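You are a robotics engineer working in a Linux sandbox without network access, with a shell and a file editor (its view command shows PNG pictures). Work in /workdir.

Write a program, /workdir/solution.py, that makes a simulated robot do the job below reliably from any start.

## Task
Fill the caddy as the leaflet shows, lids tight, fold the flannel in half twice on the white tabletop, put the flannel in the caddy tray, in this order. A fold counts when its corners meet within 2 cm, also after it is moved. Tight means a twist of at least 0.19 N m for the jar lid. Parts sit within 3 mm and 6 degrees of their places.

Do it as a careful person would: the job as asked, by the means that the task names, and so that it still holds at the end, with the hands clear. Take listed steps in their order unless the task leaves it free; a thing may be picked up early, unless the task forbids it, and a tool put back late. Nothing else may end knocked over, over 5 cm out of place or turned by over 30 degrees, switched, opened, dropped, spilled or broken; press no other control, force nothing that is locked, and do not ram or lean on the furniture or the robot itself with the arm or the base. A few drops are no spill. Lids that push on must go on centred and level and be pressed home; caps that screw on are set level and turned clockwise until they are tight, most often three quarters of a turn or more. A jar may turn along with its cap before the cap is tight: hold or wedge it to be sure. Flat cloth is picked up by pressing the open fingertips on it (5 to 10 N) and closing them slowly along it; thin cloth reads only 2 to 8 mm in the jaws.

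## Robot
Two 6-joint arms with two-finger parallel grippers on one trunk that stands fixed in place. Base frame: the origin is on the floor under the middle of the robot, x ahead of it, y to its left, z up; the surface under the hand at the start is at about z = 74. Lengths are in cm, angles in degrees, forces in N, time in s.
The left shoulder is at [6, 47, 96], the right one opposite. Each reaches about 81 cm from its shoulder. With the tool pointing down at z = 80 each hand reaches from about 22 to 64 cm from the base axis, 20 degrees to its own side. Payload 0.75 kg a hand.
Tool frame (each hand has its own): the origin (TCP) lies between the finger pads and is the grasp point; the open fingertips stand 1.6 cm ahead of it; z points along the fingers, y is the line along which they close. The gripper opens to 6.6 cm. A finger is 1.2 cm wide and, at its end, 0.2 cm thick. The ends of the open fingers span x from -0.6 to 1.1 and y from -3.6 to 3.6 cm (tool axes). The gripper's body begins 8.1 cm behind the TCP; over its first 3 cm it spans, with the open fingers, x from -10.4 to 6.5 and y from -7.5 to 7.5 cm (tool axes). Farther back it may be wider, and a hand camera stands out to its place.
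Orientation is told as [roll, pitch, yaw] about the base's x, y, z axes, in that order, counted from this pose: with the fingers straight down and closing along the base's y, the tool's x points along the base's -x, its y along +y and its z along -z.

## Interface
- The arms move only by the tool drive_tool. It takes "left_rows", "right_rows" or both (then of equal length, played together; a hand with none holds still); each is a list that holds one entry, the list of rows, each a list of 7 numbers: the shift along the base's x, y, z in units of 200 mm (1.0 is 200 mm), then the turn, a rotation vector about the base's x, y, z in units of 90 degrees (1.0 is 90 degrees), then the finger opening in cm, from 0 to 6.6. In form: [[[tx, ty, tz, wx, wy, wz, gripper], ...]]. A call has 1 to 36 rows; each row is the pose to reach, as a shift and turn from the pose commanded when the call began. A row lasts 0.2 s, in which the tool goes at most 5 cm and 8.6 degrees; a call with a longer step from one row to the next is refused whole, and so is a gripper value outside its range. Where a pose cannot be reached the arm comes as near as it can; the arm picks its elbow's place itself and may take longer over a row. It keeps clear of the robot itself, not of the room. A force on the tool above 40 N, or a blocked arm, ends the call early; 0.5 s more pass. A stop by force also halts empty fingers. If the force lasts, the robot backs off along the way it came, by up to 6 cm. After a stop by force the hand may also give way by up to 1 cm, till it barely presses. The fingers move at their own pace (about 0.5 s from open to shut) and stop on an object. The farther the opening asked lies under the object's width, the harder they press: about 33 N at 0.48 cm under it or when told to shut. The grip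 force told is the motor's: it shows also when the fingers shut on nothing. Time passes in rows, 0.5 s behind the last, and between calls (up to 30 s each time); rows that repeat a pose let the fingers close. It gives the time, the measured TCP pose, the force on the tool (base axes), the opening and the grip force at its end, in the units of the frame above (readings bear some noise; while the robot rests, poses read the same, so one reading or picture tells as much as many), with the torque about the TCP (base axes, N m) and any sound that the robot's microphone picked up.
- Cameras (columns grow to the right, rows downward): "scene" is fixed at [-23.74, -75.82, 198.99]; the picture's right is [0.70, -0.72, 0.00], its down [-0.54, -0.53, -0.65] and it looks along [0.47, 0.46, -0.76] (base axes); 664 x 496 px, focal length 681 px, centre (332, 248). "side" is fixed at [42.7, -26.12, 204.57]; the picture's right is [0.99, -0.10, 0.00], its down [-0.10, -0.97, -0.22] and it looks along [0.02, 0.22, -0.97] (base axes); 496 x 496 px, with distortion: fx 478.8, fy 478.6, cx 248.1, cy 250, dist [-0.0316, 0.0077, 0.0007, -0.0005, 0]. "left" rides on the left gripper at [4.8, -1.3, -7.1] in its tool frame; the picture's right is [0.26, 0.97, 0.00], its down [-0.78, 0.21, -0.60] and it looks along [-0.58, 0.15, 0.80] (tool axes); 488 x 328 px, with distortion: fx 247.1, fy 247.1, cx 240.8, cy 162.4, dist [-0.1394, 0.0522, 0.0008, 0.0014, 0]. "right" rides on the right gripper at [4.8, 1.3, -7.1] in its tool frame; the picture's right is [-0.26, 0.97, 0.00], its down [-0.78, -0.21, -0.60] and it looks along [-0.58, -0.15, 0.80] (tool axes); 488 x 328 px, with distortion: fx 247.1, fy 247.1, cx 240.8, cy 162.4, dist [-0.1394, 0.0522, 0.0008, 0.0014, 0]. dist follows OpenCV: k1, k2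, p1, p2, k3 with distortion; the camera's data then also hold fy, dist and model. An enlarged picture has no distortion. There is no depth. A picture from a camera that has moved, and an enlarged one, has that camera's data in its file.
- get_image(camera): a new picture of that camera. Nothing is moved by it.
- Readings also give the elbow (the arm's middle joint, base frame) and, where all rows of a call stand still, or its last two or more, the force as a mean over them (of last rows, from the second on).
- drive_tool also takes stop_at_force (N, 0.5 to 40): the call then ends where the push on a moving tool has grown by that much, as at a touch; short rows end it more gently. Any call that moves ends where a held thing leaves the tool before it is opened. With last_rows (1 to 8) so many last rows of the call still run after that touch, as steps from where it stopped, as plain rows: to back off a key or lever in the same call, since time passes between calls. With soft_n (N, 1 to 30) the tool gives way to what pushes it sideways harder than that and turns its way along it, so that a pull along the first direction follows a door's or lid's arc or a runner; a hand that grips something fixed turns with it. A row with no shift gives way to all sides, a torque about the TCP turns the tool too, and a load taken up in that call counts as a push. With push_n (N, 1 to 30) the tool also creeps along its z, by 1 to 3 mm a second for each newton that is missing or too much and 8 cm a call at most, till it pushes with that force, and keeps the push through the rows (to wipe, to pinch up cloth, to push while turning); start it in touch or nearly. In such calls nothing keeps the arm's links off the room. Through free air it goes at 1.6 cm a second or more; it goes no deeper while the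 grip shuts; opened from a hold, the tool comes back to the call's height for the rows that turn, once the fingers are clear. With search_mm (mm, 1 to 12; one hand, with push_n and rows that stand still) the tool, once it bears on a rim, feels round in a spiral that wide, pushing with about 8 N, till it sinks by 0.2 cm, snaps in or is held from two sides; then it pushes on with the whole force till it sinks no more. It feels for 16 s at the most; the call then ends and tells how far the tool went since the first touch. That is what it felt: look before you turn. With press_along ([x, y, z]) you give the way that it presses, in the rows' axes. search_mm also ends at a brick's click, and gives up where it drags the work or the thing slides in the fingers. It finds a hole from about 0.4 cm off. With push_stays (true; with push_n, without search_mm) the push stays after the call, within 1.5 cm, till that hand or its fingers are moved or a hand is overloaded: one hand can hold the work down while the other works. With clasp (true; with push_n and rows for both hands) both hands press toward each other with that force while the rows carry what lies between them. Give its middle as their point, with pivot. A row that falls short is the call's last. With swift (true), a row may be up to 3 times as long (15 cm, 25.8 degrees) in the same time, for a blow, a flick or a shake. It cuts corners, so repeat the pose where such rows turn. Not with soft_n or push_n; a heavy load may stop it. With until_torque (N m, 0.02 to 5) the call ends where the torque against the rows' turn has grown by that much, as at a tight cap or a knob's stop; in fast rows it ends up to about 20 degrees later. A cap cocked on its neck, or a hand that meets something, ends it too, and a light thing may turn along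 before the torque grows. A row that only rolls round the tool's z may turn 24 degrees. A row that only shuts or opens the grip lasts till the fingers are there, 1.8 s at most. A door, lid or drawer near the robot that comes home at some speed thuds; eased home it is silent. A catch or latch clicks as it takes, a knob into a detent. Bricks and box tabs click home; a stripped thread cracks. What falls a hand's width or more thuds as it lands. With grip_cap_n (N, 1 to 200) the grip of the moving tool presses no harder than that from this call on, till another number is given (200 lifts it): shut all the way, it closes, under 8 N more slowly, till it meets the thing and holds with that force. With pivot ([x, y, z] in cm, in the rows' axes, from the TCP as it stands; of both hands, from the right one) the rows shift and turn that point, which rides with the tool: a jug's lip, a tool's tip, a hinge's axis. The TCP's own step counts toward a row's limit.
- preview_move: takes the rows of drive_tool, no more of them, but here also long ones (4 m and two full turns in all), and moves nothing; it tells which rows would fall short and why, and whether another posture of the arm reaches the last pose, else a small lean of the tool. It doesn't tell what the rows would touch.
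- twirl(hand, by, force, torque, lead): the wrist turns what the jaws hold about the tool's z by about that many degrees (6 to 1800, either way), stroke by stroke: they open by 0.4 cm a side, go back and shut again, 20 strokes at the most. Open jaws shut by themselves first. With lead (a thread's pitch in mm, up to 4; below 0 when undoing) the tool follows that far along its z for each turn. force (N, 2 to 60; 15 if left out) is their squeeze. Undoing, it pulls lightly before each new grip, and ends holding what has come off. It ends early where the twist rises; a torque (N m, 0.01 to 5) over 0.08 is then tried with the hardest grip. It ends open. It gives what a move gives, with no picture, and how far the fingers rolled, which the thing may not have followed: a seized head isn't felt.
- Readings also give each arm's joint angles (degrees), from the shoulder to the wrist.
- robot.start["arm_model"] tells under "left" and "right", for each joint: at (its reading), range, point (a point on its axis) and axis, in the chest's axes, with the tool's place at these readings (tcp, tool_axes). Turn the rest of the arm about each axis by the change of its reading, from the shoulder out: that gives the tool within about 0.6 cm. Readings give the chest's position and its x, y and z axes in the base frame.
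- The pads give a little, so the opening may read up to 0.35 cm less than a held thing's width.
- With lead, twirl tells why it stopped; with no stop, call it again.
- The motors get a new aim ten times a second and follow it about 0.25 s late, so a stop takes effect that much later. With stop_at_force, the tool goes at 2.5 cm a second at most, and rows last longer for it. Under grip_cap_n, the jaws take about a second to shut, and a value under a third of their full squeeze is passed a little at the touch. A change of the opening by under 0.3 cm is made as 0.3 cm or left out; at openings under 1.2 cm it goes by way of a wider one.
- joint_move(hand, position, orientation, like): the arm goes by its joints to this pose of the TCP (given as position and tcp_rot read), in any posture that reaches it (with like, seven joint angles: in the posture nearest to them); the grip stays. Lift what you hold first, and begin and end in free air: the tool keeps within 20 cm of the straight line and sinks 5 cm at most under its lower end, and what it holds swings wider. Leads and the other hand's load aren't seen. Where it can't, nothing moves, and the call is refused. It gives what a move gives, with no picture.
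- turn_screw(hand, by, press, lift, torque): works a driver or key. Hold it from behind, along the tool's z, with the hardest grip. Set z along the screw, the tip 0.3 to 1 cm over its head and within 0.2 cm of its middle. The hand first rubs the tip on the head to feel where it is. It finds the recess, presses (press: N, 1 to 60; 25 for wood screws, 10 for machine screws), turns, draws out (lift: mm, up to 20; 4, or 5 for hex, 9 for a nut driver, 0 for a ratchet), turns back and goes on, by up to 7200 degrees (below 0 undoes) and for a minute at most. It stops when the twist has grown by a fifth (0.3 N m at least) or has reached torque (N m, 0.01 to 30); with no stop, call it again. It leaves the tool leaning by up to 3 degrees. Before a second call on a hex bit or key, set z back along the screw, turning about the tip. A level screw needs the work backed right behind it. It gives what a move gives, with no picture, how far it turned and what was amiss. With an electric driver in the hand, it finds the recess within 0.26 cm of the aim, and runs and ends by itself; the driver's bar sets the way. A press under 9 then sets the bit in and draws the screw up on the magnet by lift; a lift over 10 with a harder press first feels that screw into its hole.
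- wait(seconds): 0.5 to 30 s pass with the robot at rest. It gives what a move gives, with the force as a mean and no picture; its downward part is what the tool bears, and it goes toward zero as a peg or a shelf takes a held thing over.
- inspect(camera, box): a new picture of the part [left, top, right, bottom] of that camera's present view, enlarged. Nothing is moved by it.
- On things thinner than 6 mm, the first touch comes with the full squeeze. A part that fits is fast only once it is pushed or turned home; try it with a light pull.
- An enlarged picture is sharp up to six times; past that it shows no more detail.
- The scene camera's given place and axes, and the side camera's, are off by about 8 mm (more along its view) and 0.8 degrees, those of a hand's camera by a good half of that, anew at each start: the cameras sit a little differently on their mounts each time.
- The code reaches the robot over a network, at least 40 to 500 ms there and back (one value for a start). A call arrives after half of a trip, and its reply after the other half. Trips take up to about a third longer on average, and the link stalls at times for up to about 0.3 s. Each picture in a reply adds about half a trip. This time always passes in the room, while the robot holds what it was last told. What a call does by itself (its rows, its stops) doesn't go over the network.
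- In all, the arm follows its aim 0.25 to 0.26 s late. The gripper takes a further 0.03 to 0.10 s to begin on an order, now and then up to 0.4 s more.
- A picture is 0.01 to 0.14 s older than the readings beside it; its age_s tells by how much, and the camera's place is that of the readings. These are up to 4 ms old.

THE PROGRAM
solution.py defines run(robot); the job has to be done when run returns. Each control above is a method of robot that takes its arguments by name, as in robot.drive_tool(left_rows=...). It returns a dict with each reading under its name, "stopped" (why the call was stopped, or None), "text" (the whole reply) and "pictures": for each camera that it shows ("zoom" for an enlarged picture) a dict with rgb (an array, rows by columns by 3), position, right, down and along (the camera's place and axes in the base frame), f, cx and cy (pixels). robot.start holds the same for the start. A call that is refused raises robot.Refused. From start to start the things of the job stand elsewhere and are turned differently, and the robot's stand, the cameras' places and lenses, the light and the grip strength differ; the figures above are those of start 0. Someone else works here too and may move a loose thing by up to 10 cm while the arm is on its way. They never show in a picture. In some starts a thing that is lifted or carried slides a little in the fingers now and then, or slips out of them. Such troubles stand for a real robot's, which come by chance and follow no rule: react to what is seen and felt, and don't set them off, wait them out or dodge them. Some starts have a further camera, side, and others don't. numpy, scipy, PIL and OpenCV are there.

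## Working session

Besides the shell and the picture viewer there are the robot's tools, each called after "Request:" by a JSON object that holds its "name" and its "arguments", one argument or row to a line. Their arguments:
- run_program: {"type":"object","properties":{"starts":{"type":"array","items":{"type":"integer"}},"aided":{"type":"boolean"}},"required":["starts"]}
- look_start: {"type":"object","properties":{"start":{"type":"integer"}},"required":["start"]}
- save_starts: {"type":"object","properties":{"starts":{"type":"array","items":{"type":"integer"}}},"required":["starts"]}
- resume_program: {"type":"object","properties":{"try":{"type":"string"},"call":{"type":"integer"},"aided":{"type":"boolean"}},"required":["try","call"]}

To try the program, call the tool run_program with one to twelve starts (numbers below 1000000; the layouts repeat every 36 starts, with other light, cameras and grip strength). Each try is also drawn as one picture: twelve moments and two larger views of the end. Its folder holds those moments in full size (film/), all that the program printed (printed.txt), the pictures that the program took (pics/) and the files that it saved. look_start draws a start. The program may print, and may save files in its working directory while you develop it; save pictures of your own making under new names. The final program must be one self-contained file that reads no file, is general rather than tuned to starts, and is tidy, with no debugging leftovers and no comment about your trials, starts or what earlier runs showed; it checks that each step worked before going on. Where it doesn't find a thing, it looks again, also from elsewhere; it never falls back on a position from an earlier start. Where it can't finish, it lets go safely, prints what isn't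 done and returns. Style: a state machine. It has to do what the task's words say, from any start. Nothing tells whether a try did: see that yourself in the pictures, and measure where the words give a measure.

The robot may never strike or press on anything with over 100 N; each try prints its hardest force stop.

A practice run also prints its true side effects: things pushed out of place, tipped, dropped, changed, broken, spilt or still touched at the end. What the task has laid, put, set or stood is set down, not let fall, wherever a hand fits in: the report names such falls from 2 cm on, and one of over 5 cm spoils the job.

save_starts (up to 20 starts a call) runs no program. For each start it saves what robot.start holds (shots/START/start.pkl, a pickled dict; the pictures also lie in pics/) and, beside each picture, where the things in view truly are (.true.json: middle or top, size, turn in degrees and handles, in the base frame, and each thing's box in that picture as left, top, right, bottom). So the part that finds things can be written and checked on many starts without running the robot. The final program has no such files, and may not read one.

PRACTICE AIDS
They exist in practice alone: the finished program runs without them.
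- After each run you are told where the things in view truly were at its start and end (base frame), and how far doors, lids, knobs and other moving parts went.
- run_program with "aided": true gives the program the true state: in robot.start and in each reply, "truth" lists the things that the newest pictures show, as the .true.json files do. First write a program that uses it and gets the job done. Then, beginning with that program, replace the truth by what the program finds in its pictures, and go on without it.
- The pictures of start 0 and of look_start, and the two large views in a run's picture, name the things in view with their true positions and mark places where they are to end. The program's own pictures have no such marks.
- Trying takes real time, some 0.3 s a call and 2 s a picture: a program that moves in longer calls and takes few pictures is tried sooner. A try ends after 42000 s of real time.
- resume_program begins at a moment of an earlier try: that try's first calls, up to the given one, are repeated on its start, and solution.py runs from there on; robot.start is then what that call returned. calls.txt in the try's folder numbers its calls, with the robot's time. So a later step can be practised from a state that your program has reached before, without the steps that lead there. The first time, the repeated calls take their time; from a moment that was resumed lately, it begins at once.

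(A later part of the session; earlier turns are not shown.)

```bash
cd /workdir && cat src/35_caddy.py src/40_eyes.py src/50_bench.py
```

```text
# ---------------------------------------------------------------- the caddy

# In the caddy's own frame: origin under its middle, y from the holes toward the tray.
CADDY_HALF = np.array([10.2, 14.8])
CADDY_TOP = 2.96
HOLLOW_TOP = 2.9
CADDY_FLOOR = 0.95
HOLE_FLOOR = 0.8
TRAY_MIDDLE = np.array([0.0, 4.6])
TRAY_HALF = 9.36
HOLES = {"jar": (-6.4, -10.0, 2.62), "bottle": (0.8, -12.0, 1.63),
         "loupe": (7.4, -12.0, 1.52), "brush": (4.0, -7.0, 0.84)}


def circle(count):
    angles = np.linspace(0, 2 * math.pi, count, endpoint=False)
    return np.stack([np.cos(angles), np.sin(angles)], 1)


def rectangle(half, count):
    """Points along a rectangle's sides, with their outward normals."""
    normals = np.repeat(circle(4).round(), count, axis=0)
    slide = np.tile(np.linspace(-0.93, 0.93, count), 4)[:, None]
    return (normals + slide * normals[:, ::-1]) * half, normals


def with_height(flat, z):
    return np.concatenate([flat, np.broadcast_to(np.asarray(z, float)[..., None], flat.shape[:-1] + (1,))], -1)


def caddy_edges(view, pose):
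    """The edges between wood and tabletop or felt that this camera can see.

    A wall that is seen at a grazing angle mirrors the felt and looks pale, so
    its foot is used only where the camera faces it well.
    """
    eye = carry(inverse(pose), view.eye)
    dense = 2 if eye[2] < 26 else 1
    rim, normals = rectangle(CADDY_HALF, 28 * dense)
    turned_away = ((eye[:2] - rim) * normals).sum(1) < 0
    pieces = [(with_height(rim, CADDY_TOP)[turned_away], normals[turned_away], np.full(turned_away.sum(), "light"))]
    rim, normals = rectangle(TRAY_HALF, 28 * dense)
    hollows = [(TRAY_MIDDLE, rim, -normals, "light", lambda d: np.abs(d).max(1) < TRAY_HALF - 0.15)]
    for x, y, radius in HOLES.values():
        ring = circle(round((14 * radius + 10) * dense))
        hollows.append((np.array([x, y]), ring * radius, -ring, "felt", lambda d, r=radius: length(d) < r - 0.15))
    for middle, rim, normals, floor, inside in hollows:
        top, foot = (with_height(middle + rim, z) for z in (HOLLOW_TOP, CADDY_FLOOR))
        facing = np.degrees(np.arcsin((unit(eye - foot)[:, :2] * normals).sum(1)))
        for points, other, sharp in ((top, CADDY_FLOOR, facing < 6), (foot, HOLLOW_TOP, facing > 21)):
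            through = eye + (points - eye) * (other - eye[2]) / (points[0, 2] - eye[2])
            seen = sharp & (inside(through[:, :2] - middle) | (np.abs(facing) < 6) & (floor == "light"))
            pieces.append((points[seen], normals[seen], np.full(seen.sum(), floor)))
    points, normals, beside = (np.concatenate(column) for column in zip(*pieces))
    outward = with_height(normals, 0.0)
    return Edges(points, np.cross(UP, outward), outward, np.full(len(points), "walnut"), beside)


def table_pose(x, y, yaw):
    """Pose of a thing that stands on the table; yaw in degrees."""
    return frame(rot_z(math.radians(yaw)), (x, y, TABLE_Z))


def table_values(pose):
    return np.array([pose[0, 3], pose[1, 3], math.degrees(heading(pose[:3, 0]))])


def table_grid(step, low=(12.0, -60.0), high=(80.0, 70.0)):
    """Points on the tabletop's plane; rows go with y and columns with x."""
    xs, ys = (np.arange(a, b, step) for a, b in zip(low, high))
    return with_height(np.stack(np.meshgrid(xs, ys), -1), TABLE_Z)


def search_caddy(view, last=None):
    """The likeliest pose of the caddy in a picture of the table; near its last pose, if there is one."""
    step = 0.6
    grid = table_grid(step)
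    uv = view.project(grid + 2.5 * UP)
    wood, light = (sample(view.material(name) * view.clear, uv) for name in ("walnut", "light"))
    clear = sample(view.clear, uv)
    yaws, near = np.arange(0, 360, 4), 1.0
    if last is not None:
        yaws, near = table_values(last)[2] + np.arange(-44, 45, 4), length(grid - last[:3, 3]) < 14
    cells = np.arange(-35, 36) * step
    around = np.stack(np.meshgrid(cells, cells), -1)
    found = []
    for yaw in yaws:
        local = around @ rot_z(math.radians(yaw))[:2, :2]
        outside = (np.abs(local) - CADDY_HALF).max(-1)
        off_tray = np.abs(local - TRAY_MIDDLE).max(-1) - TRAY_HALF
        solid = (outside < 0) & (off_tray > -0.2)
        for x, y, radius in HOLES.values():
            solid &= length(local - (x, y)) > radius
        on_deck = local[..., 1] < TRAY_MIDDLE[1] - TRAY_HALF
        score = near
        for colour, zone in ((wood, solid & on_deck), (wood, solid & ~on_deck), (light, off_tray < -1.2),
                             (light, (outside > 1.0) & (outside < 3.0))):
            right, seen = (cv2.filter2D(layer, -1, (zone / zone.sum()).astype(np.float32),
                                        borderType=cv2.BORDER_CONSTANT) for layer in (colour, clear))
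            score = score * ((right + 0.04) / (seen + 0.1)).clip(0.02, 1)
        row, column = np.unravel_index(score.argmax(), score.shape)
        found.append((float(score[row, column]), table_pose(*grid[row, column, :2], yaw)))
    return max(found, key=lambda entry: entry[0])[1]


def sight_caddy(view, pose, doubt):
    """The caddy's full pose as this picture shows it, given a guess off by up to doubt degrees."""
    reaches = (3, 2)
    if doubt > 0.5:
        shift = best_shift(view, pose, caddy_edges(view, pose), view.focal[0] * math.radians(doubt))
        aimed = np.degrees(shift / view.focal)
        pose = view.pose @ nudge([0, 0, 0, -aimed[1], aimed[0], 0]) @ inverse(view.pose) @ pose
        reaches = (14, 10, 7, 4, 3, 2, 2)
    return fit_model([view], caddy_edges, lambda v: pose @ nudge(v), [2, 2, 2, 4, 4, 6], reaches)
# ---------------------------------------------------------------- cameras and calibration

# Sections of a finger from its tip backward: z, lowest and highest x, thickness along y (tool axes).
FINGER = np.array([(1.6, -0.6, 0.62, 0.25), (-3.2, -1.0, 1.65, 2.4), (-4.3, -1.5, 2.2, 3.4), (-6.4, -1.5, 2.2, 4.2)])


def finger_points(width):
    """Corners of the fingers' convex pieces, in the tool frame."""
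    return [np.array([(x, side * (width / 2 + y), z) for z, low, high, thick in FINGER[k:k + 2]
                      for x in (low, high) for y in (0, thick)])
            for side in (-1, 1) for k in range(len(FINGER) - 1)]


Sighting = namedtuple("Sighting", "arm q view relative weight")


class Eyes:
    """Takes pictures, and keeps arms, cameras and caddy in one common frame."""

    ARM_SPREAD = np.array([1.2, 0.5, 0.5, 2.5, 2.5, 2.5, 0.35, 0.35, 0.4, 0.35, 0.35, 0.35])

    def __init__(self, rig):
        self.rig = rig
        pictures = rig.robot.start["pictures"]
        self.arms = {arm.side: arm for arm in rig.arms}
        self.lenses = {name: View(picture, given_pose(picture), np.ones(3)) for name, picture in pictures.items()}
        self.white = {name: white_of(picture["rgb"]) for name, picture in pictures.items()}
        self.fixed = {name: given_pose(pictures[name]) for name in pictures if name not in self.arms}
        self.errors = np.zeros(24)
        self.sightings = []
        self.caddy = None

    def camera_pose(self, camera):
        arm = self.arms.get(camera)
        return arm.pose @ arm.mount if arm else self.fixed[camera]

    def look(self, camera, at=None, radius=0.0):
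        """A new picture; given a point and a radius, enlarged to show that ball."""
        box = None if at is None else self.box(camera, at, radius)
        if box:
            picture = self.rig.robot.inspect(camera=camera, box=box)["pictures"]["zoom"]
        else:
            picture = self.rig.robot.get_image(camera=camera)["pictures"][camera]
        arm = self.arms.get(camera)
        if arm:
            arm.q = arm.kin.backward(given_pose(picture) @ inverse(arm.given_mount))
        view = View(picture, self.camera_pose(camera), self.white[camera])
        if arm:
            for finger in finger_points(arm.width):
                view.hide(carry(arm.pose, finger))
        return view

    def box(self, camera, at, radius):
        lens = self.lenses[camera]
        local = carry(inverse(self.camera_pose(camera)), at)
        half = max(lens.focal[0] * radius / max(local[2], 1.0), lens.size[1] / 12)
        if half > 0.45 * lens.size[1]:
            return None
        middle = np.clip(lens.image_of(local), half, lens.size - half)
        return [int(v) for v in (*(middle - half), *(middle + half))]

    def note(self, arm, q, view, doubt):
        """Keep what a picture of the caddy, taken at these joint angles, tells about the arm."""
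        view.pose = arm.pose_at(q) @ arm.mount
        fit = sight_caddy(view, self.caddy, doubt)
        dbg('calib', arm.side, arm.pose_at(q)[:3, 3], doubt, fit.support, fit.count)  #dbg
        if fit.support > 0.6 and fit.count > 60:
            noise = np.linalg.inv(fit.information + 1e-2 * np.eye(6)) + np.diag([0.02] * 3 + [0.04] * 3) ** 2
            self.sightings.append(Sighting(arm, q, view, inverse(view.pose) @ fit.pose,
                                           np.linalg.cholesky(np.linalg.inv(noise)).T))
            self.adjust()

    def count(self, arm):
        return sum(seen.arm is arm for seen in self.sightings)

    def drop_odd(self):
        """Leave out the sightings that are at odds with the others, and return them."""
        misfits = length(self.residuals(np.concatenate([self.errors, table_values(self.caddy)])))
        odd = [self.sightings.pop(k) for k in np.flatnonzero(misfits > 5.0)[::-1]]
        self.adjust()
        return odd

    def reconcile(self):
        """An odd picture may have been fitted to a wrong edge: fit it anew from where the others put the caddy."""
        for seen in self.drop_odd():
            self.note(seen.arm, seen.q, seen.view, 0.0)
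        self.drop_odd()

    def residuals(self, values):
        result = []
        for seen in self.sightings:
            arm = seen.arm
            errors = values[:12] if arm is self.rig.left else values[12:24]
            camera = arm.kin.forward(seen.q + np.radians(errors[:6])) @ arm.given_mount @ nudge(errors[6:])
            off = inverse(camera @ seen.relative) @ table_pose(*values[24:])
            result.append(seen.weight @ np.append(off[:3, 3], np.degrees(cv2.Rodrigues(off[:3, :3])[0])))
        return np.reshape(result, (-1, 6))

    def adjust(self):
        """Fit joint zeros, camera mounts and the caddy's stand to all sightings."""
        first = np.concatenate([self.errors, table_values(self.caddy)])
        middle = np.where(np.arange(len(first)) < 24, 0.0, first)
        spread = np.concatenate([self.ARM_SPREAD, self.ARM_SPREAD, [3.0, 3.0, 6.0]])

        def cost(values):
            off = self.residuals(values)
            off = off / (1 + (length(off)[:, None] / 4) ** 2) ** 0.25
            return np.append(off, (values - middle) / spread)

        values = least_squares(cost, first, x_scale=spread, max_nfev=12).x
        self.errors, self.caddy = values[:24], table_pose(*values[24:])
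        for arm, errors in zip(self.rig.arms, self.errors.reshape(2, 12)):
            arm.zero, arm.mount = np.radians(errors[:6]), arm.given_mount @ nudge(errors[6:])
        dbg('misfit', length(self.residuals(values)), values[24:])  #dbg


def aim_camera(arm, rotation, target, distance, ahead=0.25):
    """The hand's pose at which its camera sees the target ahead of the fingertips."""
    sight = rotation @ arm.mount[:3, :3] @ unit(np.array([0.0, -ahead, 1.0]))
    return frame(rotation, target - distance * sight - rotation @ arm.mount[:3, 3])


def calibration_poses(arm, caddy, count):
    """Poses that show the caddy to the hand's camera and differ as much as can be."""
    target, poses = carry(caddy, [0.0, -3.0, 2.0]), []
    outward = arm.bearing(target)
    near = arm.side == "right"
    for yaw in np.radians(np.arange(-100, 101, 20)) + outward:
        for lean in np.radians([0, 15, 30] if near else [0, 15, 30, 45]):
            for way in np.radians([-120, -60, 0, 60, 120] if lean else [0]) + outward:
                for distance in (22, 28, 36) if near else range(30, 65, 5):
                    pose = aim_camera(arm, hand_rotation(yaw, lean, way), target, distance)
                    x, y, z = pose[:3, 3] - TABLE_Z * UP
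                    q = arm.joints_for(pose)
                    if (arm.reaches(pose, 40) and 15 < z < 32 and 20 < x < 44 + 0.3 * z and abs(q[3]) < 0.8
                            and abs(q[5]) < 2.2 and pose[2, 0] > -0.2):
                        poses.append((q * [0.5, 1, 1, 2, 2, 1], pose))
    joints = np.array([q for q, _ in poses])
    chosen = [int(length(joints - joints.mean(0)).argmin())]
    while len(chosen) < count:
        chosen.append(int(length(joints[:, None] - joints[chosen]).min(1).argmax()))
    return [poses[k][1] for k in chosen[:1] + sorted(chosen[1:], key=lambda k: joints[k, 5])]
# ---------------------------------------------------------------- what stands where

# Where each part's foot belongs, in the caddy's frame.
SEATS = {part: np.array([*HOLES[hole][:2], HOLE_FLOOR + rise]) for part, hole, rise in (
    (JAR, "jar", 0.0), (SIEVE, "jar", 0.4), (LID, "jar", 4.5), (BOTTLE, "bottle", 0.0),
    (CAP, "bottle", 7.7), (LOUPE, "loupe", 0.0), (BRUSH, "brush", 0.0))}
CADDY_RIM = with_height(rectangle(CADDY_HALF, 30)[0], CADDY_TOP)

# The gripper's rail, bracket, camera and wrist as boxes (tool axes): lowest and highest x, half width, back and front z.
HAND_BOXES = ((-3.5, 3.5, 7.5, -12.0, -8.1), (-10.4, 0.0, 3.5, -14.0, -8.1), (2.5, 6.8, 3.7, -11.0, -6.0),
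              (-4.0, 4.0, 4.0, -24.0, -8.1))
HAND_CORNERS = np.array([(x, side * y, z) for x, y, z in (
    (-10.4, 4, -8.1), (-10.4, 3, -14), (6.8, 4, -6), (-3, 7.5, -8.1), (3, 7.5, -8.1), (0, 4, 1.6)) for side in (-1, 1)])


def box_points(boxes, count):
    return np.array([point for low, high, half, back, front in boxes for point in itertools.product(
        np.linspace(low, high, count), np.linspace(-half, half, count + 1), np.linspace(back, front, count))])


HAND_SKIN = box_points(HAND_BOXES, 4)

# What the robot keeps off its own platform and waist joints: rail, bracket, camera, open fingers and wrist.
GUARDED = box_points(((-1.1, 1.1, 6.7, -12.2, -7.6), (-10.4, 0.0, 3.5, -13.0, -9.3), (2.5, 4.8, 1.0, -11.0, -7.4),
                      (-1.1, 1.5, 4.8, -8.0, -1.8), (-3.0, 3.0, 3.0, -24.0, -9.0)), 6)
PLATFORM_EDGE, PLATFORM_TOP, WAIST_RADIUS = 19.4, 84.6, 10.0


def hand_gap(points, width):
    """How far the hand, open that wide, stays from points given in its own frame."""
    x, y, z = points[:, 0], np.abs(points[:, 1]), points[:, 2]
    low, high, thick = (np.interp(-z, -FINGER[:, 0], FINGER[:, k]) for k in (1, 2, 3))
    boxes = ((low, high, width / 2 + thick, -8.1, FINGER[0, 0]), *HAND_BOXES)
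    return min(np.max([a - x, x - b, y - half, back - z, z - front], axis=0).min(initial=9.0)
               for a, b, half, back, front in boxes)


class Bench:
    """The parts' places, and a map of where the tabletop is bare or covered by the flannel."""

    STEP = 0.4

    def __init__(self, eyes):
        self.eyes = eyes
        self.loose = {}
        self.seated = []
        self.grid = table_grid(self.STEP)
        self.bare = np.zeros(self.grid.shape[:2], bool)
        self.cloth = np.zeros(self.grid.shape[:2], bool)
        self.sharpness = np.zeros(self.grid.shape[:2])
        self.far = np.array([58.0, 63.0])

    def seat(self, part):
        return carry(self.eyes.caddy, SEATS[part])

    def standing(self, but=()):
        """Each known part with the place of its foot."""
        places = {**self.loose, **{part: self.seat(part) for part in self.seated}}
        return {part: place for part, place in places.items() if part not in but}

    def hide_parts(self, view, but=()):
        for part, place in self.standing(but).items():
            view.hide(part.outline + place)

    def caddy_rim(self):
        return carry(self.eyes.caddy, CADDY_RIM)

    def obstacles(self, but=(), caddy=True):
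        return np.vstack([self.caddy_rim() if caddy else np.zeros((0, 3))]
                         + [part.skin + place for part, place in self.standing(but).items()])

    def room_gap(self, pose):
        """How far the hand stays inside the space above the things; far below zero if it meets the robot."""
        x, y, z = carry(pose, HAND_CORNERS).T
        guarded = carry(pose, GUARDED)
        gap = min((guarded[:, ::2] - (PLATFORM_EDGE, PLATFORM_TOP)).max(1).min(),
                  *(length((guarded - arm.kin.shoulder)[:, :2]).min() - WAIST_RADIUS for arm in self.eyes.rig.arms))
        far = self.far[0] if self.eyes.caddy is None else max(self.far[0], self.caddy_rim()[:, 0].max() + 1.0)
        return -9.0 if gap < 0 else min((far + 0.3 * (z - TABLE_Z) - x).min() + 1.0, (self.far[1] - y).min() + 1.0,
                                        gap + 0.9)

    def chart(self, view):
        """Enter what a picture shows of the tabletop, where it shows it best."""
        uv = view.project(self.grid)
        sight = self.grid - view.eye
        sharpness = ((sample(view.clear, uv) > 0.99) * (unit(sight) @ view.pose[:3, 2] > 0.6)
                     * np.abs(sight[..., 2]) / length(sight) ** 2)
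        better = sharpness > self.sharpness
        self.bare[better] = sample(view.material("table"), uv)[better] > 0.5
        self.cloth[better] = sample(view.material("purple"), uv)[better] > 0.5
        self.sharpness[better] = sharpness[better]

    def cloth_under(self, part):
        """The flannel's middle if the part's foot reaches onto the flannel as charted, else None."""
        count, labels, stats, _ = cv2.connectedComponentsWithStats(self.cloth.astype(np.uint8))
        if count < 2:
            return None
        box = cv2.minAreaRect(self.grid[labels == 1 + stats[1:, cv2.CC_STAT_AREA].argmax(), :2].astype(np.float32))
        inside = cv2.pointPolygonTest(cv2.boxPoints(box), self.loose[part][:2].tolist(), True)
        dbg('UNDER', part.name, -inside - part.radius)  #dbg
        return at_height(box[0], TABLE_Z) if inside > -part.radius - self.STEP else None

    def detect(self, view, part):
        """The best fit of a loose, upright part anywhere in the picture, or None."""
        fits = []
        for place in [p for p in colour_blobs(view, part)
                      if self.may_stand_at(p) and angle_between(view.eye - p, UP) < 52][:8]:
            fit = fit_standing(view, part, at_height(place, TABLE_Z), 1.0 + part.top / 5)
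            if convinces(fit, part) and self.may_stand_at(fit.pose[:3, 3]):
                fits.append(fit)
        return max(fits, key=merit, default=None)

    def may_stand_at(self, place):
        in_caddy = np.all(np.abs(carry(inverse(self.eyes.caddy), place)[:2]) < CADDY_HALF)
        return 18.0 < place[0] < 72.0 and -45.0 < place[1] < 68.0 and not in_caddy

    def put(self, part, place):
        self.loose[part] = at_height(place, TABLE_Z)
        self.far = np.maximum(self.far, place[:2] + [part.radius + 2.0, 3.6])

    def free_spots(self, part):
        """Places where the part could stand within both hands' reach, the handiest first."""
        size = 2 * math.ceil((part.radius + 0.6) / self.STEP) + 1
        disc = cv2.getStructuringElement(cv2.MORPH_ELLIPSE, (size, size))
        bare = cv2.morphologyEx(self.bare.astype(np.uint8), cv2.MORPH_CLOSE, np.ones((3, 3), np.uint8))
        on_bare, on_top = (cv2.erode(mask, disc)[::3, ::3] > 0 for mask in (bare, bare | self.cloth))
        spots = self.grid[::3, ::3]
        reach = np.max([length((spots - arm.kin.shoulder)[..., :2]) for arm in self.eyes.rig.arms], axis=0)
        cost = np.maximum(reach, 54.0) + 0.05 * reach + 12.0 * ~on_bare + np.maximum(26.0 - spots[..., 0], 0)
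        for other, place in self.standing([part]).items():
            cost += 3.0 * np.maximum(5.0 + other.radius + part.radius / 2 - length((spots - place)[..., :2]), 0)
        off_caddy = (np.abs(carry(inverse(self.eyes.caddy), spots)[..., :2]) - CADDY_HALF).max(-1)
        usable = on_top & (reach < 64.0) & (off_caddy > part.radius + 2.5)
        return spots[usable][np.argsort(cost[usable])]
```

```bash
cd /workdir && cat src/55_scout.py src/60_handling.py src/62_fitting.py
```

```text
# ---------------------------------------------------------------- looking for things

class Scout:
    """Moves the cameras about to calibrate the arms and to find caddy and parts."""

    TRAVEL_Z = TABLE_Z + 14.5

    def __init__(self, rig, eyes, bench):
        self.rig, self.eyes, self.bench = rig, eyes, bench

    def travel(self, arm, goal, level=TRAVEL_Z, grip=None, pace=4.0):
        """Go to a pose, passing over the things with the TCP no lower than that level."""
        ends = [arm.drawn_in(shifted(pose, max(level - pose[2, 3], 0) * UP)) for pose in (arm.pose, goal)]
        goals = ends[:1] * bool(arm.place[2] < level - 0.5) + ends[1:] + [goal] * bool(goal[2, 3] < level)
        self.rig.move(arm, *goals, pace=pace, grip=grip)

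    def park(self, arm):
        """Take a hand out of the other one's way."""
        place = np.array([30.0, 42.0, 102.0] if arm is self.rig.left else [28.0, -50.0, 102.0])
        if length(arm.place - place) > 3 and arm.place[1] * np.sign(place[1]) < 32:
            self.travel(arm, frame(hand_rotation(arm.bearing(place)), place), pace=4.5)

    def hover(self, arm, x, y, height):
        """Bring the camera as near above a point of the table as the arm gets; False if it cannot."""
        yaw = math.radians(-15 if arm is self.rig.left else 15)
        target = np.array([x, y, TABLE_Z])
        for lean in np.radians([0, 10, 20, 30, 40]):
            pose = aim_camera(arm, hand_rotation(yaw, lean, arm.bearing(target)), target, height + 8.0, 0.36)
            if arm.reaches(pose, 36) and self.bench.room_gap(pose) > 0:
                if abs(y) < 25 or y * arm.kin.shoulder[1] < 0:
                    self.park(self.rig.other(arm))
                self.travel(arm, pose, pace=4.5)
                return True
        return False

    def overlook(self, arm, x, y, height=28.0):
        return self.eyes.look(arm.side) if self.hover(arm, x, y, height) else None

    def update(self, view, best):
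        """Enter the parts that the picture shows better than best ({part: merit}) tells."""
        for part in PARTS:
            fit = None if part in self.bench.seated else self.bench.detect(view, part)
            if fit and merit(fit) > best.get(part, 0):
                best[part] = merit(fit)
                self.bench.put(part, fit.pose[:3, 3])

    def survey(self, wanted=PARTS):
        """Look over the table until the wanted parts are found, and chart it anew."""
        left, right = self.rig.arms
        self.bench.sharpness[:] = 0
        best = {}
        lookouts = [(right, 27, -5), (right, 42, -5), (left, 27, 18), (left, 30, 42), (left, 41, 36), (left, 53, 33),
                    (left, 50, 50), (left, 36, 54), (left, 24, 34), (left, 48, 18), (left, 60, 42), (right, 28, -25),
                    (right, 54, -15)]
        for count, (arm, x, y) in enumerate(lookouts):
            if count >= 6 and all(part in best for part in wanted):
                break
            view = self.overlook(arm, x, y)
            if view:
                self.bench.chart(view)
                self.update(view, best)
                dbg('survey', arm.side, x, y, {p.name: round(m, 1) for p, m in best.items()})  #dbg
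        missing = [part.name for part in wanted if part not in best]
        if missing:
            raise Trouble("not found: " + ", ".join(missing))

    def locate(self, arm, part):
        """Look from above where the part was last seen; failing that, everywhere."""
        best = {}
        view = self.overlook(arm, *self.bench.loose[part][:2], 20.0) if part in self.bench.loose else None
        if view:
            self.update(view, best)
        if part not in best:
            self.survey([part])

    def caddy_view(self, view, guess, least=35):
        """Take the caddy's stand from a picture, if that many of its edges pin it down near the guess."""
        last, self.eyes.caddy = self.eyes.caddy, guess
        self.bench.hide_parts(view)
        fit = sight_caddy(view, guess, 4.0)
        dbg('caddy_view', fit.support, fit.count, table_values(fit.pose), fit.spread[[0, 1, 5]])  #dbg
        seen = (fit.support > 0.6 and fit.count > least and fit.spread[:2].max() < 0.6
                and angle_between(fit.pose[:3, 2], UP) < 7)
        self.eyes.caddy = table_pose(*table_values(fit.pose)) if seen else last
        return seen

    def caddy_unmoved(self, view):
        self.bench.hide_parts(view)
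        fit = sight_caddy(view, self.eyes.caddy, 1.0)
        dbg('unmoved', fit.support, fit.count, fit.pose[:3, 3] - self.eyes.caddy[:3, 3])  #dbg
        return fit.support > 0.7 and fit.count > 12 and length(fit.pose[:2, 3] - self.eyes.caddy[:2, 3]) < 2.0

    def find_caddy(self, look=None, least=90, aside=0.0):
        """Search for the caddy anywhere on the right hand's side of the table, aiming that far to its right."""
        arm, last = self.rig.right, self.eyes.caddy
        near = [] if last is None else [tuple(last[:2, 3])]
        for x, y in near + [(42, -28), (50, -22), (36, -36), (52, -36), (34, -18)]:
            if self.hover(arm, x, y - aside, 32.0):
                view = look() if look else self.eyes.look(arm.side)
                if self.caddy_view(view, search_caddy(view, last), least):
                    return
        raise Trouble("the caddy is not in sight")

    def calibrate(self):
        """Show the caddy to each hand's camera from many sides, and fit the arms to the pictures."""
        self.eyes.sightings = []
        self.find_caddy()
        for arm in (self.rig.right, self.rig.left):
            self.park(self.rig.other(arm))
            for pose in calibration_poses(arm, self.eyes.caddy, 8):
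                self.rig.move(arm, pose, pace=4.5)
                radius, doubt = (26.0, 9.0) if self.eyes.count(arm) < 2 else (21.0, 5.0)
                view = self.eyes.look(arm.side, carry(self.eyes.caddy, 2 * UP), radius)
                self.eyes.note(arm, arm.q.copy(), view, doubt)
            self.eyes.reconcile()
            if self.eyes.count(arm) < 6 or self.eyes.count(self.rig.right) < 6:
                raise Trouble("the pictures of the caddy do not agree")
# ---------------------------------------------------------------- handling the parts

PAD = np.array([0.0, 0.0, 0.9])
Plan = namedtuple("Plan", "score lean pick_yaw place_yaw")

# What a part is set into or onto, and the height of that rim above the part's seat.
HOSTS = {SIEVE: (JAR, 5.2), LID: (JAR, 1.1), CAP: (BOTTLE, 1.3)}


def grasp_pose(part, foot, yaw, lean):
    """The hand's pose for holding an upright part; lean tips the hand about its closing axis."""
    rotation = hand_rotation(yaw, lean)
    return frame(rotation, foot + (part.hold + 0.7 + 0.5 * math.sin(abs(lean))) * UP - rotation @ PAD)


def opening_for(part, room):
    return min(Arm.OPEN, part.width + 2 * room)


class Handler:
    """Picks parts up and sets them down on the table."""

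    def __init__(self, rig, eyes, bench, scout):
        self.rig, self.eyes, self.bench, self.scout = rig, eyes, bench, scout
        self.held = None
        self.way_back = None
        self.on_top = None
        self.failed_picks = []

    def best_yaw(self, arm, part, foot, lean, obstacles):
        """The score and yaw of the hand's freest approach to a part that stands there."""
        options = [(-9.0, 0.0)]
        for turned in np.radians(np.arange(-150, 151, 15)):
            yaw = arm.bearing(foot) + turned
            pose = grasp_pose(part, foot, yaw, lean)
            if arm.reaches(pose, 28) and arm.reaches(shifted(pose, 11 * UP), 15):
                gap = min(hand_gap(carry(inverse(pose), obstacles), opening_for(part, 0.8)),
                          self.bench.room_gap(pose), 1.8)
                failures = sum(tried[:2] == (arm, part) and length(tried[2] - foot) < 2 and abs(tried[3] - yaw) < 0.6
                               for tried in self.failed_picks)
                options.append((gap - 0.15 * abs(turned) - 1.5 * abs(lean) - 0.6 * failures, yaw))
        return max(options)

    def around_seat(self, part):
        return self.bench.obstacles([part, SIEVE, *HOSTS.get(part, ())[:1]], False)

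    def plan(self, arm, part, source, target=None):
        """The best way for a hand to take the part from source to a spot on the table or to its seat."""
        around = self.bench.obstacles([part])
        there = around if target is not None else self.around_seat(part)
        plans = []
        for lean in np.radians([0] if part in (SIEVE, LID) and target is None else [0, 12, -12, 24, -24]):
            scores, yaws = zip(self.best_yaw(arm, part, source, lean, around),
                               self.best_yaw(arm, part, self.bench.seat(part) if target is None else target, lean, there))
            plans.append(Plan(min(scores), lean, *yaws))
            if min(scores) > 1.2:
                break
        return max(plans)

    def staging(self, part):
        """A spot where the left hand can leave the part for the right one, and the left hand's plan."""
        options = []
        for spot in self.bench.free_spots(part)[:60:3]:
            plan = self.plan(self.rig.left, part, self.bench.loose[part], spot)
            options.append((min(plan.score, self.plan(self.rig.right, part, spot).score), -len(options), spot, plan))
            if options[-1][0] > 0.9:
                break
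        if not options or max(options)[0] < -0.3:
            raise Trouble(f"no way to hand the {part.name} over")
        return max(options)[2:]

    def grip(self, arm, part, plan):
        """Close the fingers on the part, after a close look has shown where exactly it stands."""
        rig, foot = self.rig, self.bench.loose[part]
        above = (part.top - part.hold + 2.0) * UP
        self.failed_picks.append((arm, part, foot, plan.pick_yaw))
        self.scout.park(rig.other(arm))
        self.scout.travel(arm, shifted(grasp_pose(part, foot, plan.pick_yaw, plan.lean), above), grip=Arm.OPEN)
        view = self.eyes.look(arm.side, foot + part.top / 2 * UP, part.radius + part.top / 4 + 1.5)
        fit = fit_standing(view, part, foot, 1.2, 0.4)
        dbg('pick', arm.side, part.name, np.array(plan), 'fit', fit.pose[:3, 3] - foot, fit.support, fit.count)  #dbg
        show('pick', view, part, fit.pose)  #dbg
        if not convinces(fit, part, True):
            raise Trouble(f"the {part.name} is not where it was")
        foot = view.on_level(view.project(fit.pose[:3, 3]), max(fit.pose[2, 3], TABLE_Z - 0.25))
        self.bench.put(part, foot)
        goal = grasp_pose(part, foot, plan.pick_yaw, plan.lean)
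        rig.move(arm, shifted(goal, above - 0.8 * UP), pace=1.0, grip=opening_for(part, 0.8))
        rig.move(arm, shifted(goal, 0.5 * UP), pace=1.3)
        miss = rig.settle(arm, goal, PAD[2], 0.1, 3)
        rig.set_grip(arm, part.width - 0.3, 4)
        rig.set_grip(arm, 0.0)
        dbg('gripped', arm.width, miss, arm.place - goal[:3, 3])  #dbg
        if abs(arm.width - part.width + 0.15) > 0.45:
            raise Trouble(f"the {part.name} is not in the jaws")
        self.held = inverse(arm.pose) @ frame(None, foot)
        self.held[1, 3] = 0.0
        self.way_back = (arm, part, foot, plan._replace(place_yaw=plan.pick_yaw))
        del self.bench.loose[part]

    def lift(self, arm, part):
        self.rig.move(arm, shifted(arm.pose, 2.5 * UP), pace=1.2)
        self.check_hold(arm, part, self.eyes.look(arm.side))
        self.failed_picks.pop()

    def check_hold(self, arm, part, view):
        """Measure how the part sits in the fingers; it may have slid since the last look."""
        if arm.width < 0.3:
            raise Trouble(f"the {part.name} slipped out of the fingers")
        pad = arm.pose @ frame(None, PAD)

        def refit(pose, reaches):
            return fit_model([view], part.edges, lambda v: pad @ nudge([*v, 0.0]) @ inverse(pad) @ pose,
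                             [0.2, 0.08, 0.3, 0.7, 2.0], reaches)

        before = arm.pose @ self.held
        fit = refit(before, (14, 9, 6, 4, 3, 2))
        dbg('hold', part.name, arm.width, fit.values, fit.spread, fit.support, fit.count)  #dbg
        if fit.support < 0.75:
            slid = max((fit_model([view], part.edges, lambda v, s=slide: before @ frame(None, v - s * UP),
                                  [0.04, 0.04, 0.2], (6, 4, 2)) for slide in np.arange(0, 2.5, 0.4)), key=merit)
            if before[2, 3] - slid.pose[2, 3] > 0.35:
                dbg('SLID', part.name, before[2, 3] - slid.pose[2, 3], merit(fit), merit(slid), merit(refit(slid.pose, (9, 6, 4, 3, 2))))  #dbg
                fit = max(fit, refit(slid.pose, (9, 6, 4, 3, 2)), key=merit)
        show('hold', view, part, fit.pose)  #dbg
        if fit.support > 0.4 and fit.count > 12:
            self.held = inverse(arm.pose) @ fit.pose
        elif abs(arm.width - part.width + 0.15) > 0.45:
            raise Trouble(f"the {part.name} has shifted in the fingers")

    def check_swing(self, arm, part):
        """Measure how far, in degrees, a touch has swung the part between the fingers."""
        view, before = self.eyes.look(arm.side), arm.pose @ self.held
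        pivot = frame(arm.pose[:3, :3], carry(before, part.pivot * UP))

        def swung(angle):
            return pivot @ frame(rot_y(math.radians(angle))) @ inverse(pivot) @ before

        fits = {angle: fit_model([view], part.edges, lambda v, about=angle: swung(about + v[0]), [2.0], (4, 3, 2))
                for angle in range(-14, 15, 2)}
        angle, fit = max(fits.items(), key=lambda item: merit(item[1]) - 0.03 * abs(item[0]))
        dbg('swing', part.name, angle + fit.values, fit.support, fit.count, [(round(a + f.values[0], 1), round(merit(f), 1)) for a, f in fits.items()][3:-3])  #dbg
        show('swing', view, part, fit.pose)  #dbg
        if fit.support < 0.35:
            raise Trouble(f"the {part.name} has shifted in the fingers")
        self.held = inverse(arm.pose) @ fit.pose
        return angle + fit.values[0]

    def look_past(self, arm, part):
        """A picture in which the held part is measured and then ruled out."""
        view = self.eyes.look(arm.side)
        self.check_hold(arm, part, view)
        view.hide(carry(arm.pose @ self.held, part.outline), 3)
        return view

    def hand_for(self, foot, plan):
        """The hand's pose that stands the held part upright on that point."""
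        rotation = hand_rotation(plan.place_yaw, plan.lean)
        tilt = swing(rotation @ self.held[:3, 2], UP)
        if length(tilt) > math.radians(1.5):
            rotation = turn(tilt) @ rotation
        return frame(rotation, foot - rotation @ self.held[:3, 3])

    def bring(self, arm, foot, plan):
        """Carry the held part, clear of all others, until its foot is at that point."""
        goal = self.hand_for(foot, plan)
        self.scout.travel(arm, goal, goal[2, 3] - foot[2] + TABLE_Z + 12.0, pace=3.0)

    def let_go(self, arm, part, room):
        """Ease the force off, open the fingers a little and draw them straight up, off the part."""
        opening = opening_for(part, room)
        self.rig.play({arm: np.linspace(arm.q + arm.lag, arm.at_ease, 4)[1:]})
        self.held = None
        for _ in range(3):
            if not self.rig.play({arm: [arm.at_ease] * 4}, {arm: np.linspace(min(arm.width + 0.3, opening), opening, 3)}):
                break
        self.rig.move(arm, shifted(arm.pose, (part.top - part.hold + 2.5) * UP), pace=1.3)

    def set_down(self, arm, part, spot, plan):
        self.bring(arm, spot + 2.0 * UP, plan)
        self.check_hold(arm, part, self.eyes.look(arm.side))
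        goal = self.hand_for(spot, plan)
        self.rig.move(arm, shifted(goal, 0.6 * UP), pace=0.8)
        above = self.rig.press(arm, shifted(goal, -0.2 * UP), 3.0, 0.3)
        dbg('set_down', above - 0.2, arm.force)  #dbg
        self.bench.put(part, carry(arm.pose, self.held[:3, 3]))
        self.let_go(arm, part, 0.8)

    def put_back(self):
        """Stand a part that is still in the fingers where it was taken from."""
        if self.held is not None and self.way_back[0].width > max(self.way_back[0].grip, 0.3):
            self.set_down(*self.way_back)
        self.held = None
class Fitter(Handler):
    """Seats the parts in the caddy, with the right hand."""

    TIGHT = 0.22
    ROLL = 24.0
    NUDGES = 0.13 * np.array([(0, 0), (0, 0), (-1, 0), (1, 0), (0, 1), (0, -1), (-1, -1), (1, 1), (-1, 1), (1, -1)])

    def approach(self, arm, part, plan):
        """Carry the part over its seat, wherever the caddy now stands; returns the plan that suits."""
        for _ in range(3):
            self.bring(arm, at_height(self.bench.seat(part), TABLE_Z + 13.0 + 2.0 * (part is CAP)), plan)
            if self.scout.caddy_view(self.look_past(arm, part), self.eyes.caddy):
                return plan
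            self.scout.find_caddy(lambda: self.look_past(arm, part))
            score, yaw = self.best_yaw(arm, part, self.bench.seat(part), plan.lean, self.around_seat(part))
            if score < 0:
                raise Trouble(f"the {part.name}'s seat cannot be reached with this grip")
            plan = plan._replace(place_yaw=yaw)
        raise Trouble("the caddy is not where it was")

    def refit_caddy(self, view, part):
        """The caddy's pose as a close picture shows it around the part's seat."""
        self.bench.hide_parts(view)
        about = frame(None, self.bench.seat(part))
        fit = fit_model([view], caddy_edges, lambda v: about @ nudge(v) @ inverse(about) @ self.eyes.caddy,
                        [0.2, 0.2, 0.12, 0.3, 0.3, 0.3], (8, 6, 4, 3, 2))
        dbg('low', fit.values, fit.spread, fit.support, fit.count)  #dbg
        show('caddy', view, None, fit.pose)  #dbg
        if fit.support < 0.5:
            raise Trouble("the caddy is not where it was")
        return fit.pose

    def dips(self, arm, part, at_rim):
        """Whether the part goes on down from that pose; it is tried lightly first, lest it swing in the fingers."""
        self.rig.move(arm, shifted(at_rim, 0.9 * UP), pace=1.2)
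        free = max(arm.force[2], 2.0)
        miss = self.rig.settle(arm, shifted(at_rim, 0.4 * UP), self.held[2, 3])
        if part in (BRUSH, LOUPE):
            above = self.rig.press(arm, shifted(at_rim, -0.45 * UP), 0.0, 0.3)
            dbg('touch', part.name, miss, above, arm.place - at_rim[:3, 3], arm.force, free)  #dbg
            if above > 0.12 and arm.force[2] > free + 5.0:
                return False
        above = self.rig.press(arm, shifted(at_rim, -0.8 * UP), 0.0, 0.35)
        dbg('enter', part.name, miss, above, arm.place - at_rim[:3, 3], arm.force)  #dbg
        return above < (0.62 if part is LID else 0.3)

    def enter(self, arm, part, plan):
        """Lower the part past the rim of its seat; returns the hand's pose for the seated part."""
        rig, rim, swung = self.rig, HOSTS.get(part, (None, CADDY_TOP - HOLE_FLOOR))[1], 0.0
        for nudged in self.NUDGES:
            rig.move(arm, self.hand_for(self.bench.seat(part) + (rim + 2.2) * UP, plan), pace=2.0)
            seat = carry(self.refit_caddy(self.look_past(arm, part), part), SEATS[part])
            goal = self.hand_for(seat + rot_z(plan.place_yaw)[:, :2] @ nudged, plan)
            if self.dips(arm, part, shifted(goal, rim * UP)):
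                return goal
            rig.move(arm, shifted(arm.pose, 2.0 * UP), pace=0.8)
            swung += self.check_swing(arm, part)
            if abs(swung) > 5.0:
                raise Trouble(f"the {part.name} has swung in the fingers")
        raise Trouble(f"the {part.name} does not go into its seat")

    def insert(self, arm, part, plan):
        """Take the held part to its seat and leave it there, a lid or cap tight."""
        goal = self.enter(arm, part, self.approach(arm, part, plan))
        if part is LID:
            self.catch_thread(arm, goal)
        else:
            # The fingers have room to open in the jar's mouth only while their tips are just inside it.
            clear = self.bench.seat(part)[2] + part.hold + 0.6 - carry(goal, TIP)[2]
            rise, force = {SIEVE: (max(clear, 0.3), 0.0), CAP: (-0.2, 12.0)}.get(part, (-0.2, 4.0))
            above = self.rig.press(arm, shifted(goal, rise * UP), force, 0.7)
            dbg('down', above, rise, arm.place - goal[:3, 3], arm.force)  #dbg
            if above > (0.6 if part is SIEVE else 1.1):
                raise Trouble(f"the {part.name} is stuck on its way down")
        top = carry(goal, self.held[:3, 3]) + part.top * UP
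        self.bench.seated.append(part)
        self.on_top = frame(goal[:3, :3], top - goal[:3, :3] @ TIP)
        self.let_go(arm, part, 0.22 if part is SIEVE else 0.6)

    def bear(self, arm, pose, push, wanted, roll=0.0):
        """Bear down in line with the pose, rolling the wrist; returns the push that comes nearer the wanted force."""
        q = arm.joints_for(frame(pose[:3, :3], at_height(pose[:3, 3], arm.place[2])))
        command = np.append(arm.pressing(q + arm.slack(q)[0], push)[:5], arm.q[5])
        stop = self.rig.play({arm: [command + step * np.eye(6)[5] for step in np.radians(np.linspace(0, roll, 4)[1:])]})
        dbg('bear', push, roll, 'tau', -arm.moment @ arm.pose[:3, 2], arm.force, arm.place - pose[:3, 3], (stop or '')[:40], spin(self.rig.robot))  #dbg
        if stop:
            raise Trouble(stop)
        return float(np.clip(push + 0.5 * (wanted - arm.force[2]), wanted, 1.7 * wanted + 4.0))

    def catch_thread(self, arm, seated):
        push = 22.0
        for _ in range(min(6, int((165 - math.degrees(arm.q[5])) / self.ROLL))):
            push = self.bear(arm, seated, push, 15.0, self.ROLL)

    def tighten_lid(self):
        """Turn the lid clockwise under the fingertips, whose push holds the jar until the lid is tight."""
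        rig, arm, twists = self.rig, self.rig.right, []
        begin = arm.pose_at(np.append(arm.joints_for(self.on_top)[:5], math.radians(-160)))
        for _ in range(5):
            self.scout.travel(arm, shifted(begin, 1.5 * UP), begin[2, 3] + 1.5, grip=4.2)
            rig.settle(arm, shifted(begin, 1.0 * UP), TIP[2], 0.08, 3)
            rig.press(arm, begin, 10.0)
            push, tight = 38.0, False
            while arm.q[5] < math.radians(140) and not tight:
                push = self.bear(arm, begin, push, 29.0, self.ROLL)
                twists.append(-arm.moment @ arm.pose[:3, 2])
                tight = len(twists) * self.ROLL > 560 and np.mean(twists[-5:]) > self.TIGHT
            rig.move(arm, shifted(arm.pose, (3.0 if tight else 1.2) * UP), pace=1.0)
            if tight:
                return
        raise Trouble("the lid does not get tight")

    def press_cap(self):
        """Press the cap home with the shut fingertips."""
        rig, arm = self.rig, self.rig.right
        self.scout.travel(arm, shifted(self.on_top, 1.5 * UP), self.on_top[2, 3] + 1.5, grip=0.0, pace=1.5)
        rig.settle(arm, shifted(self.on_top, 0.8 * UP), TIP[2], 0.1, 3)
        rig.press(arm, shifted(self.on_top, -0.2 * UP), 12.0)
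        push = 28.0
        for _ in range(8):
            push = self.bear(arm, self.on_top, push, 35.0)
            if arm.force[2] > 31.0:
                return rig.move(arm, shifted(self.on_top, 3.0 * UP), pace=1.0)
        raise Trouble("the cap could not be pressed firmly")

    def is_seated(self, part):
        """Look, from just above it, whether the part sits where it belongs."""
        arm, seat = self.rig.right, self.bench.seat(part)
        if arm.grip < Arm.OPEN:
            self.rig.set_grip(arm, Arm.OPEN)
        view = self.eyes.look(arm.side)
        hidden = 3.4 if part is SIEVE else CADDY_TOP - SEATS[part][2]
        fit = fit_model([view], lambda *seen: part.edges(*seen, hidden), lambda v: frame(None, seat) @ nudge([*v, 0.0]),
                        [0.3, 0.3, 0.4, 2.0, 2.0], (10, 6, 4, 3, 2))
        show('done', view, part, fit.pose)  #dbg
        off = fit.pose[:3, 3] - carry(self.refit_caddy(view, part), SEATS[part])
        dbg('seated', part.name, off, fit.values[3:], fit.spread, fit.support, fit.count)  #dbg
        return (fit.support > 0.32 and length(off[:2]) < 0.4 and length(fit.values[3:]) < 5.0
                and off[2] < (0.25 if part in (LID, CAP) else 0.45))
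```

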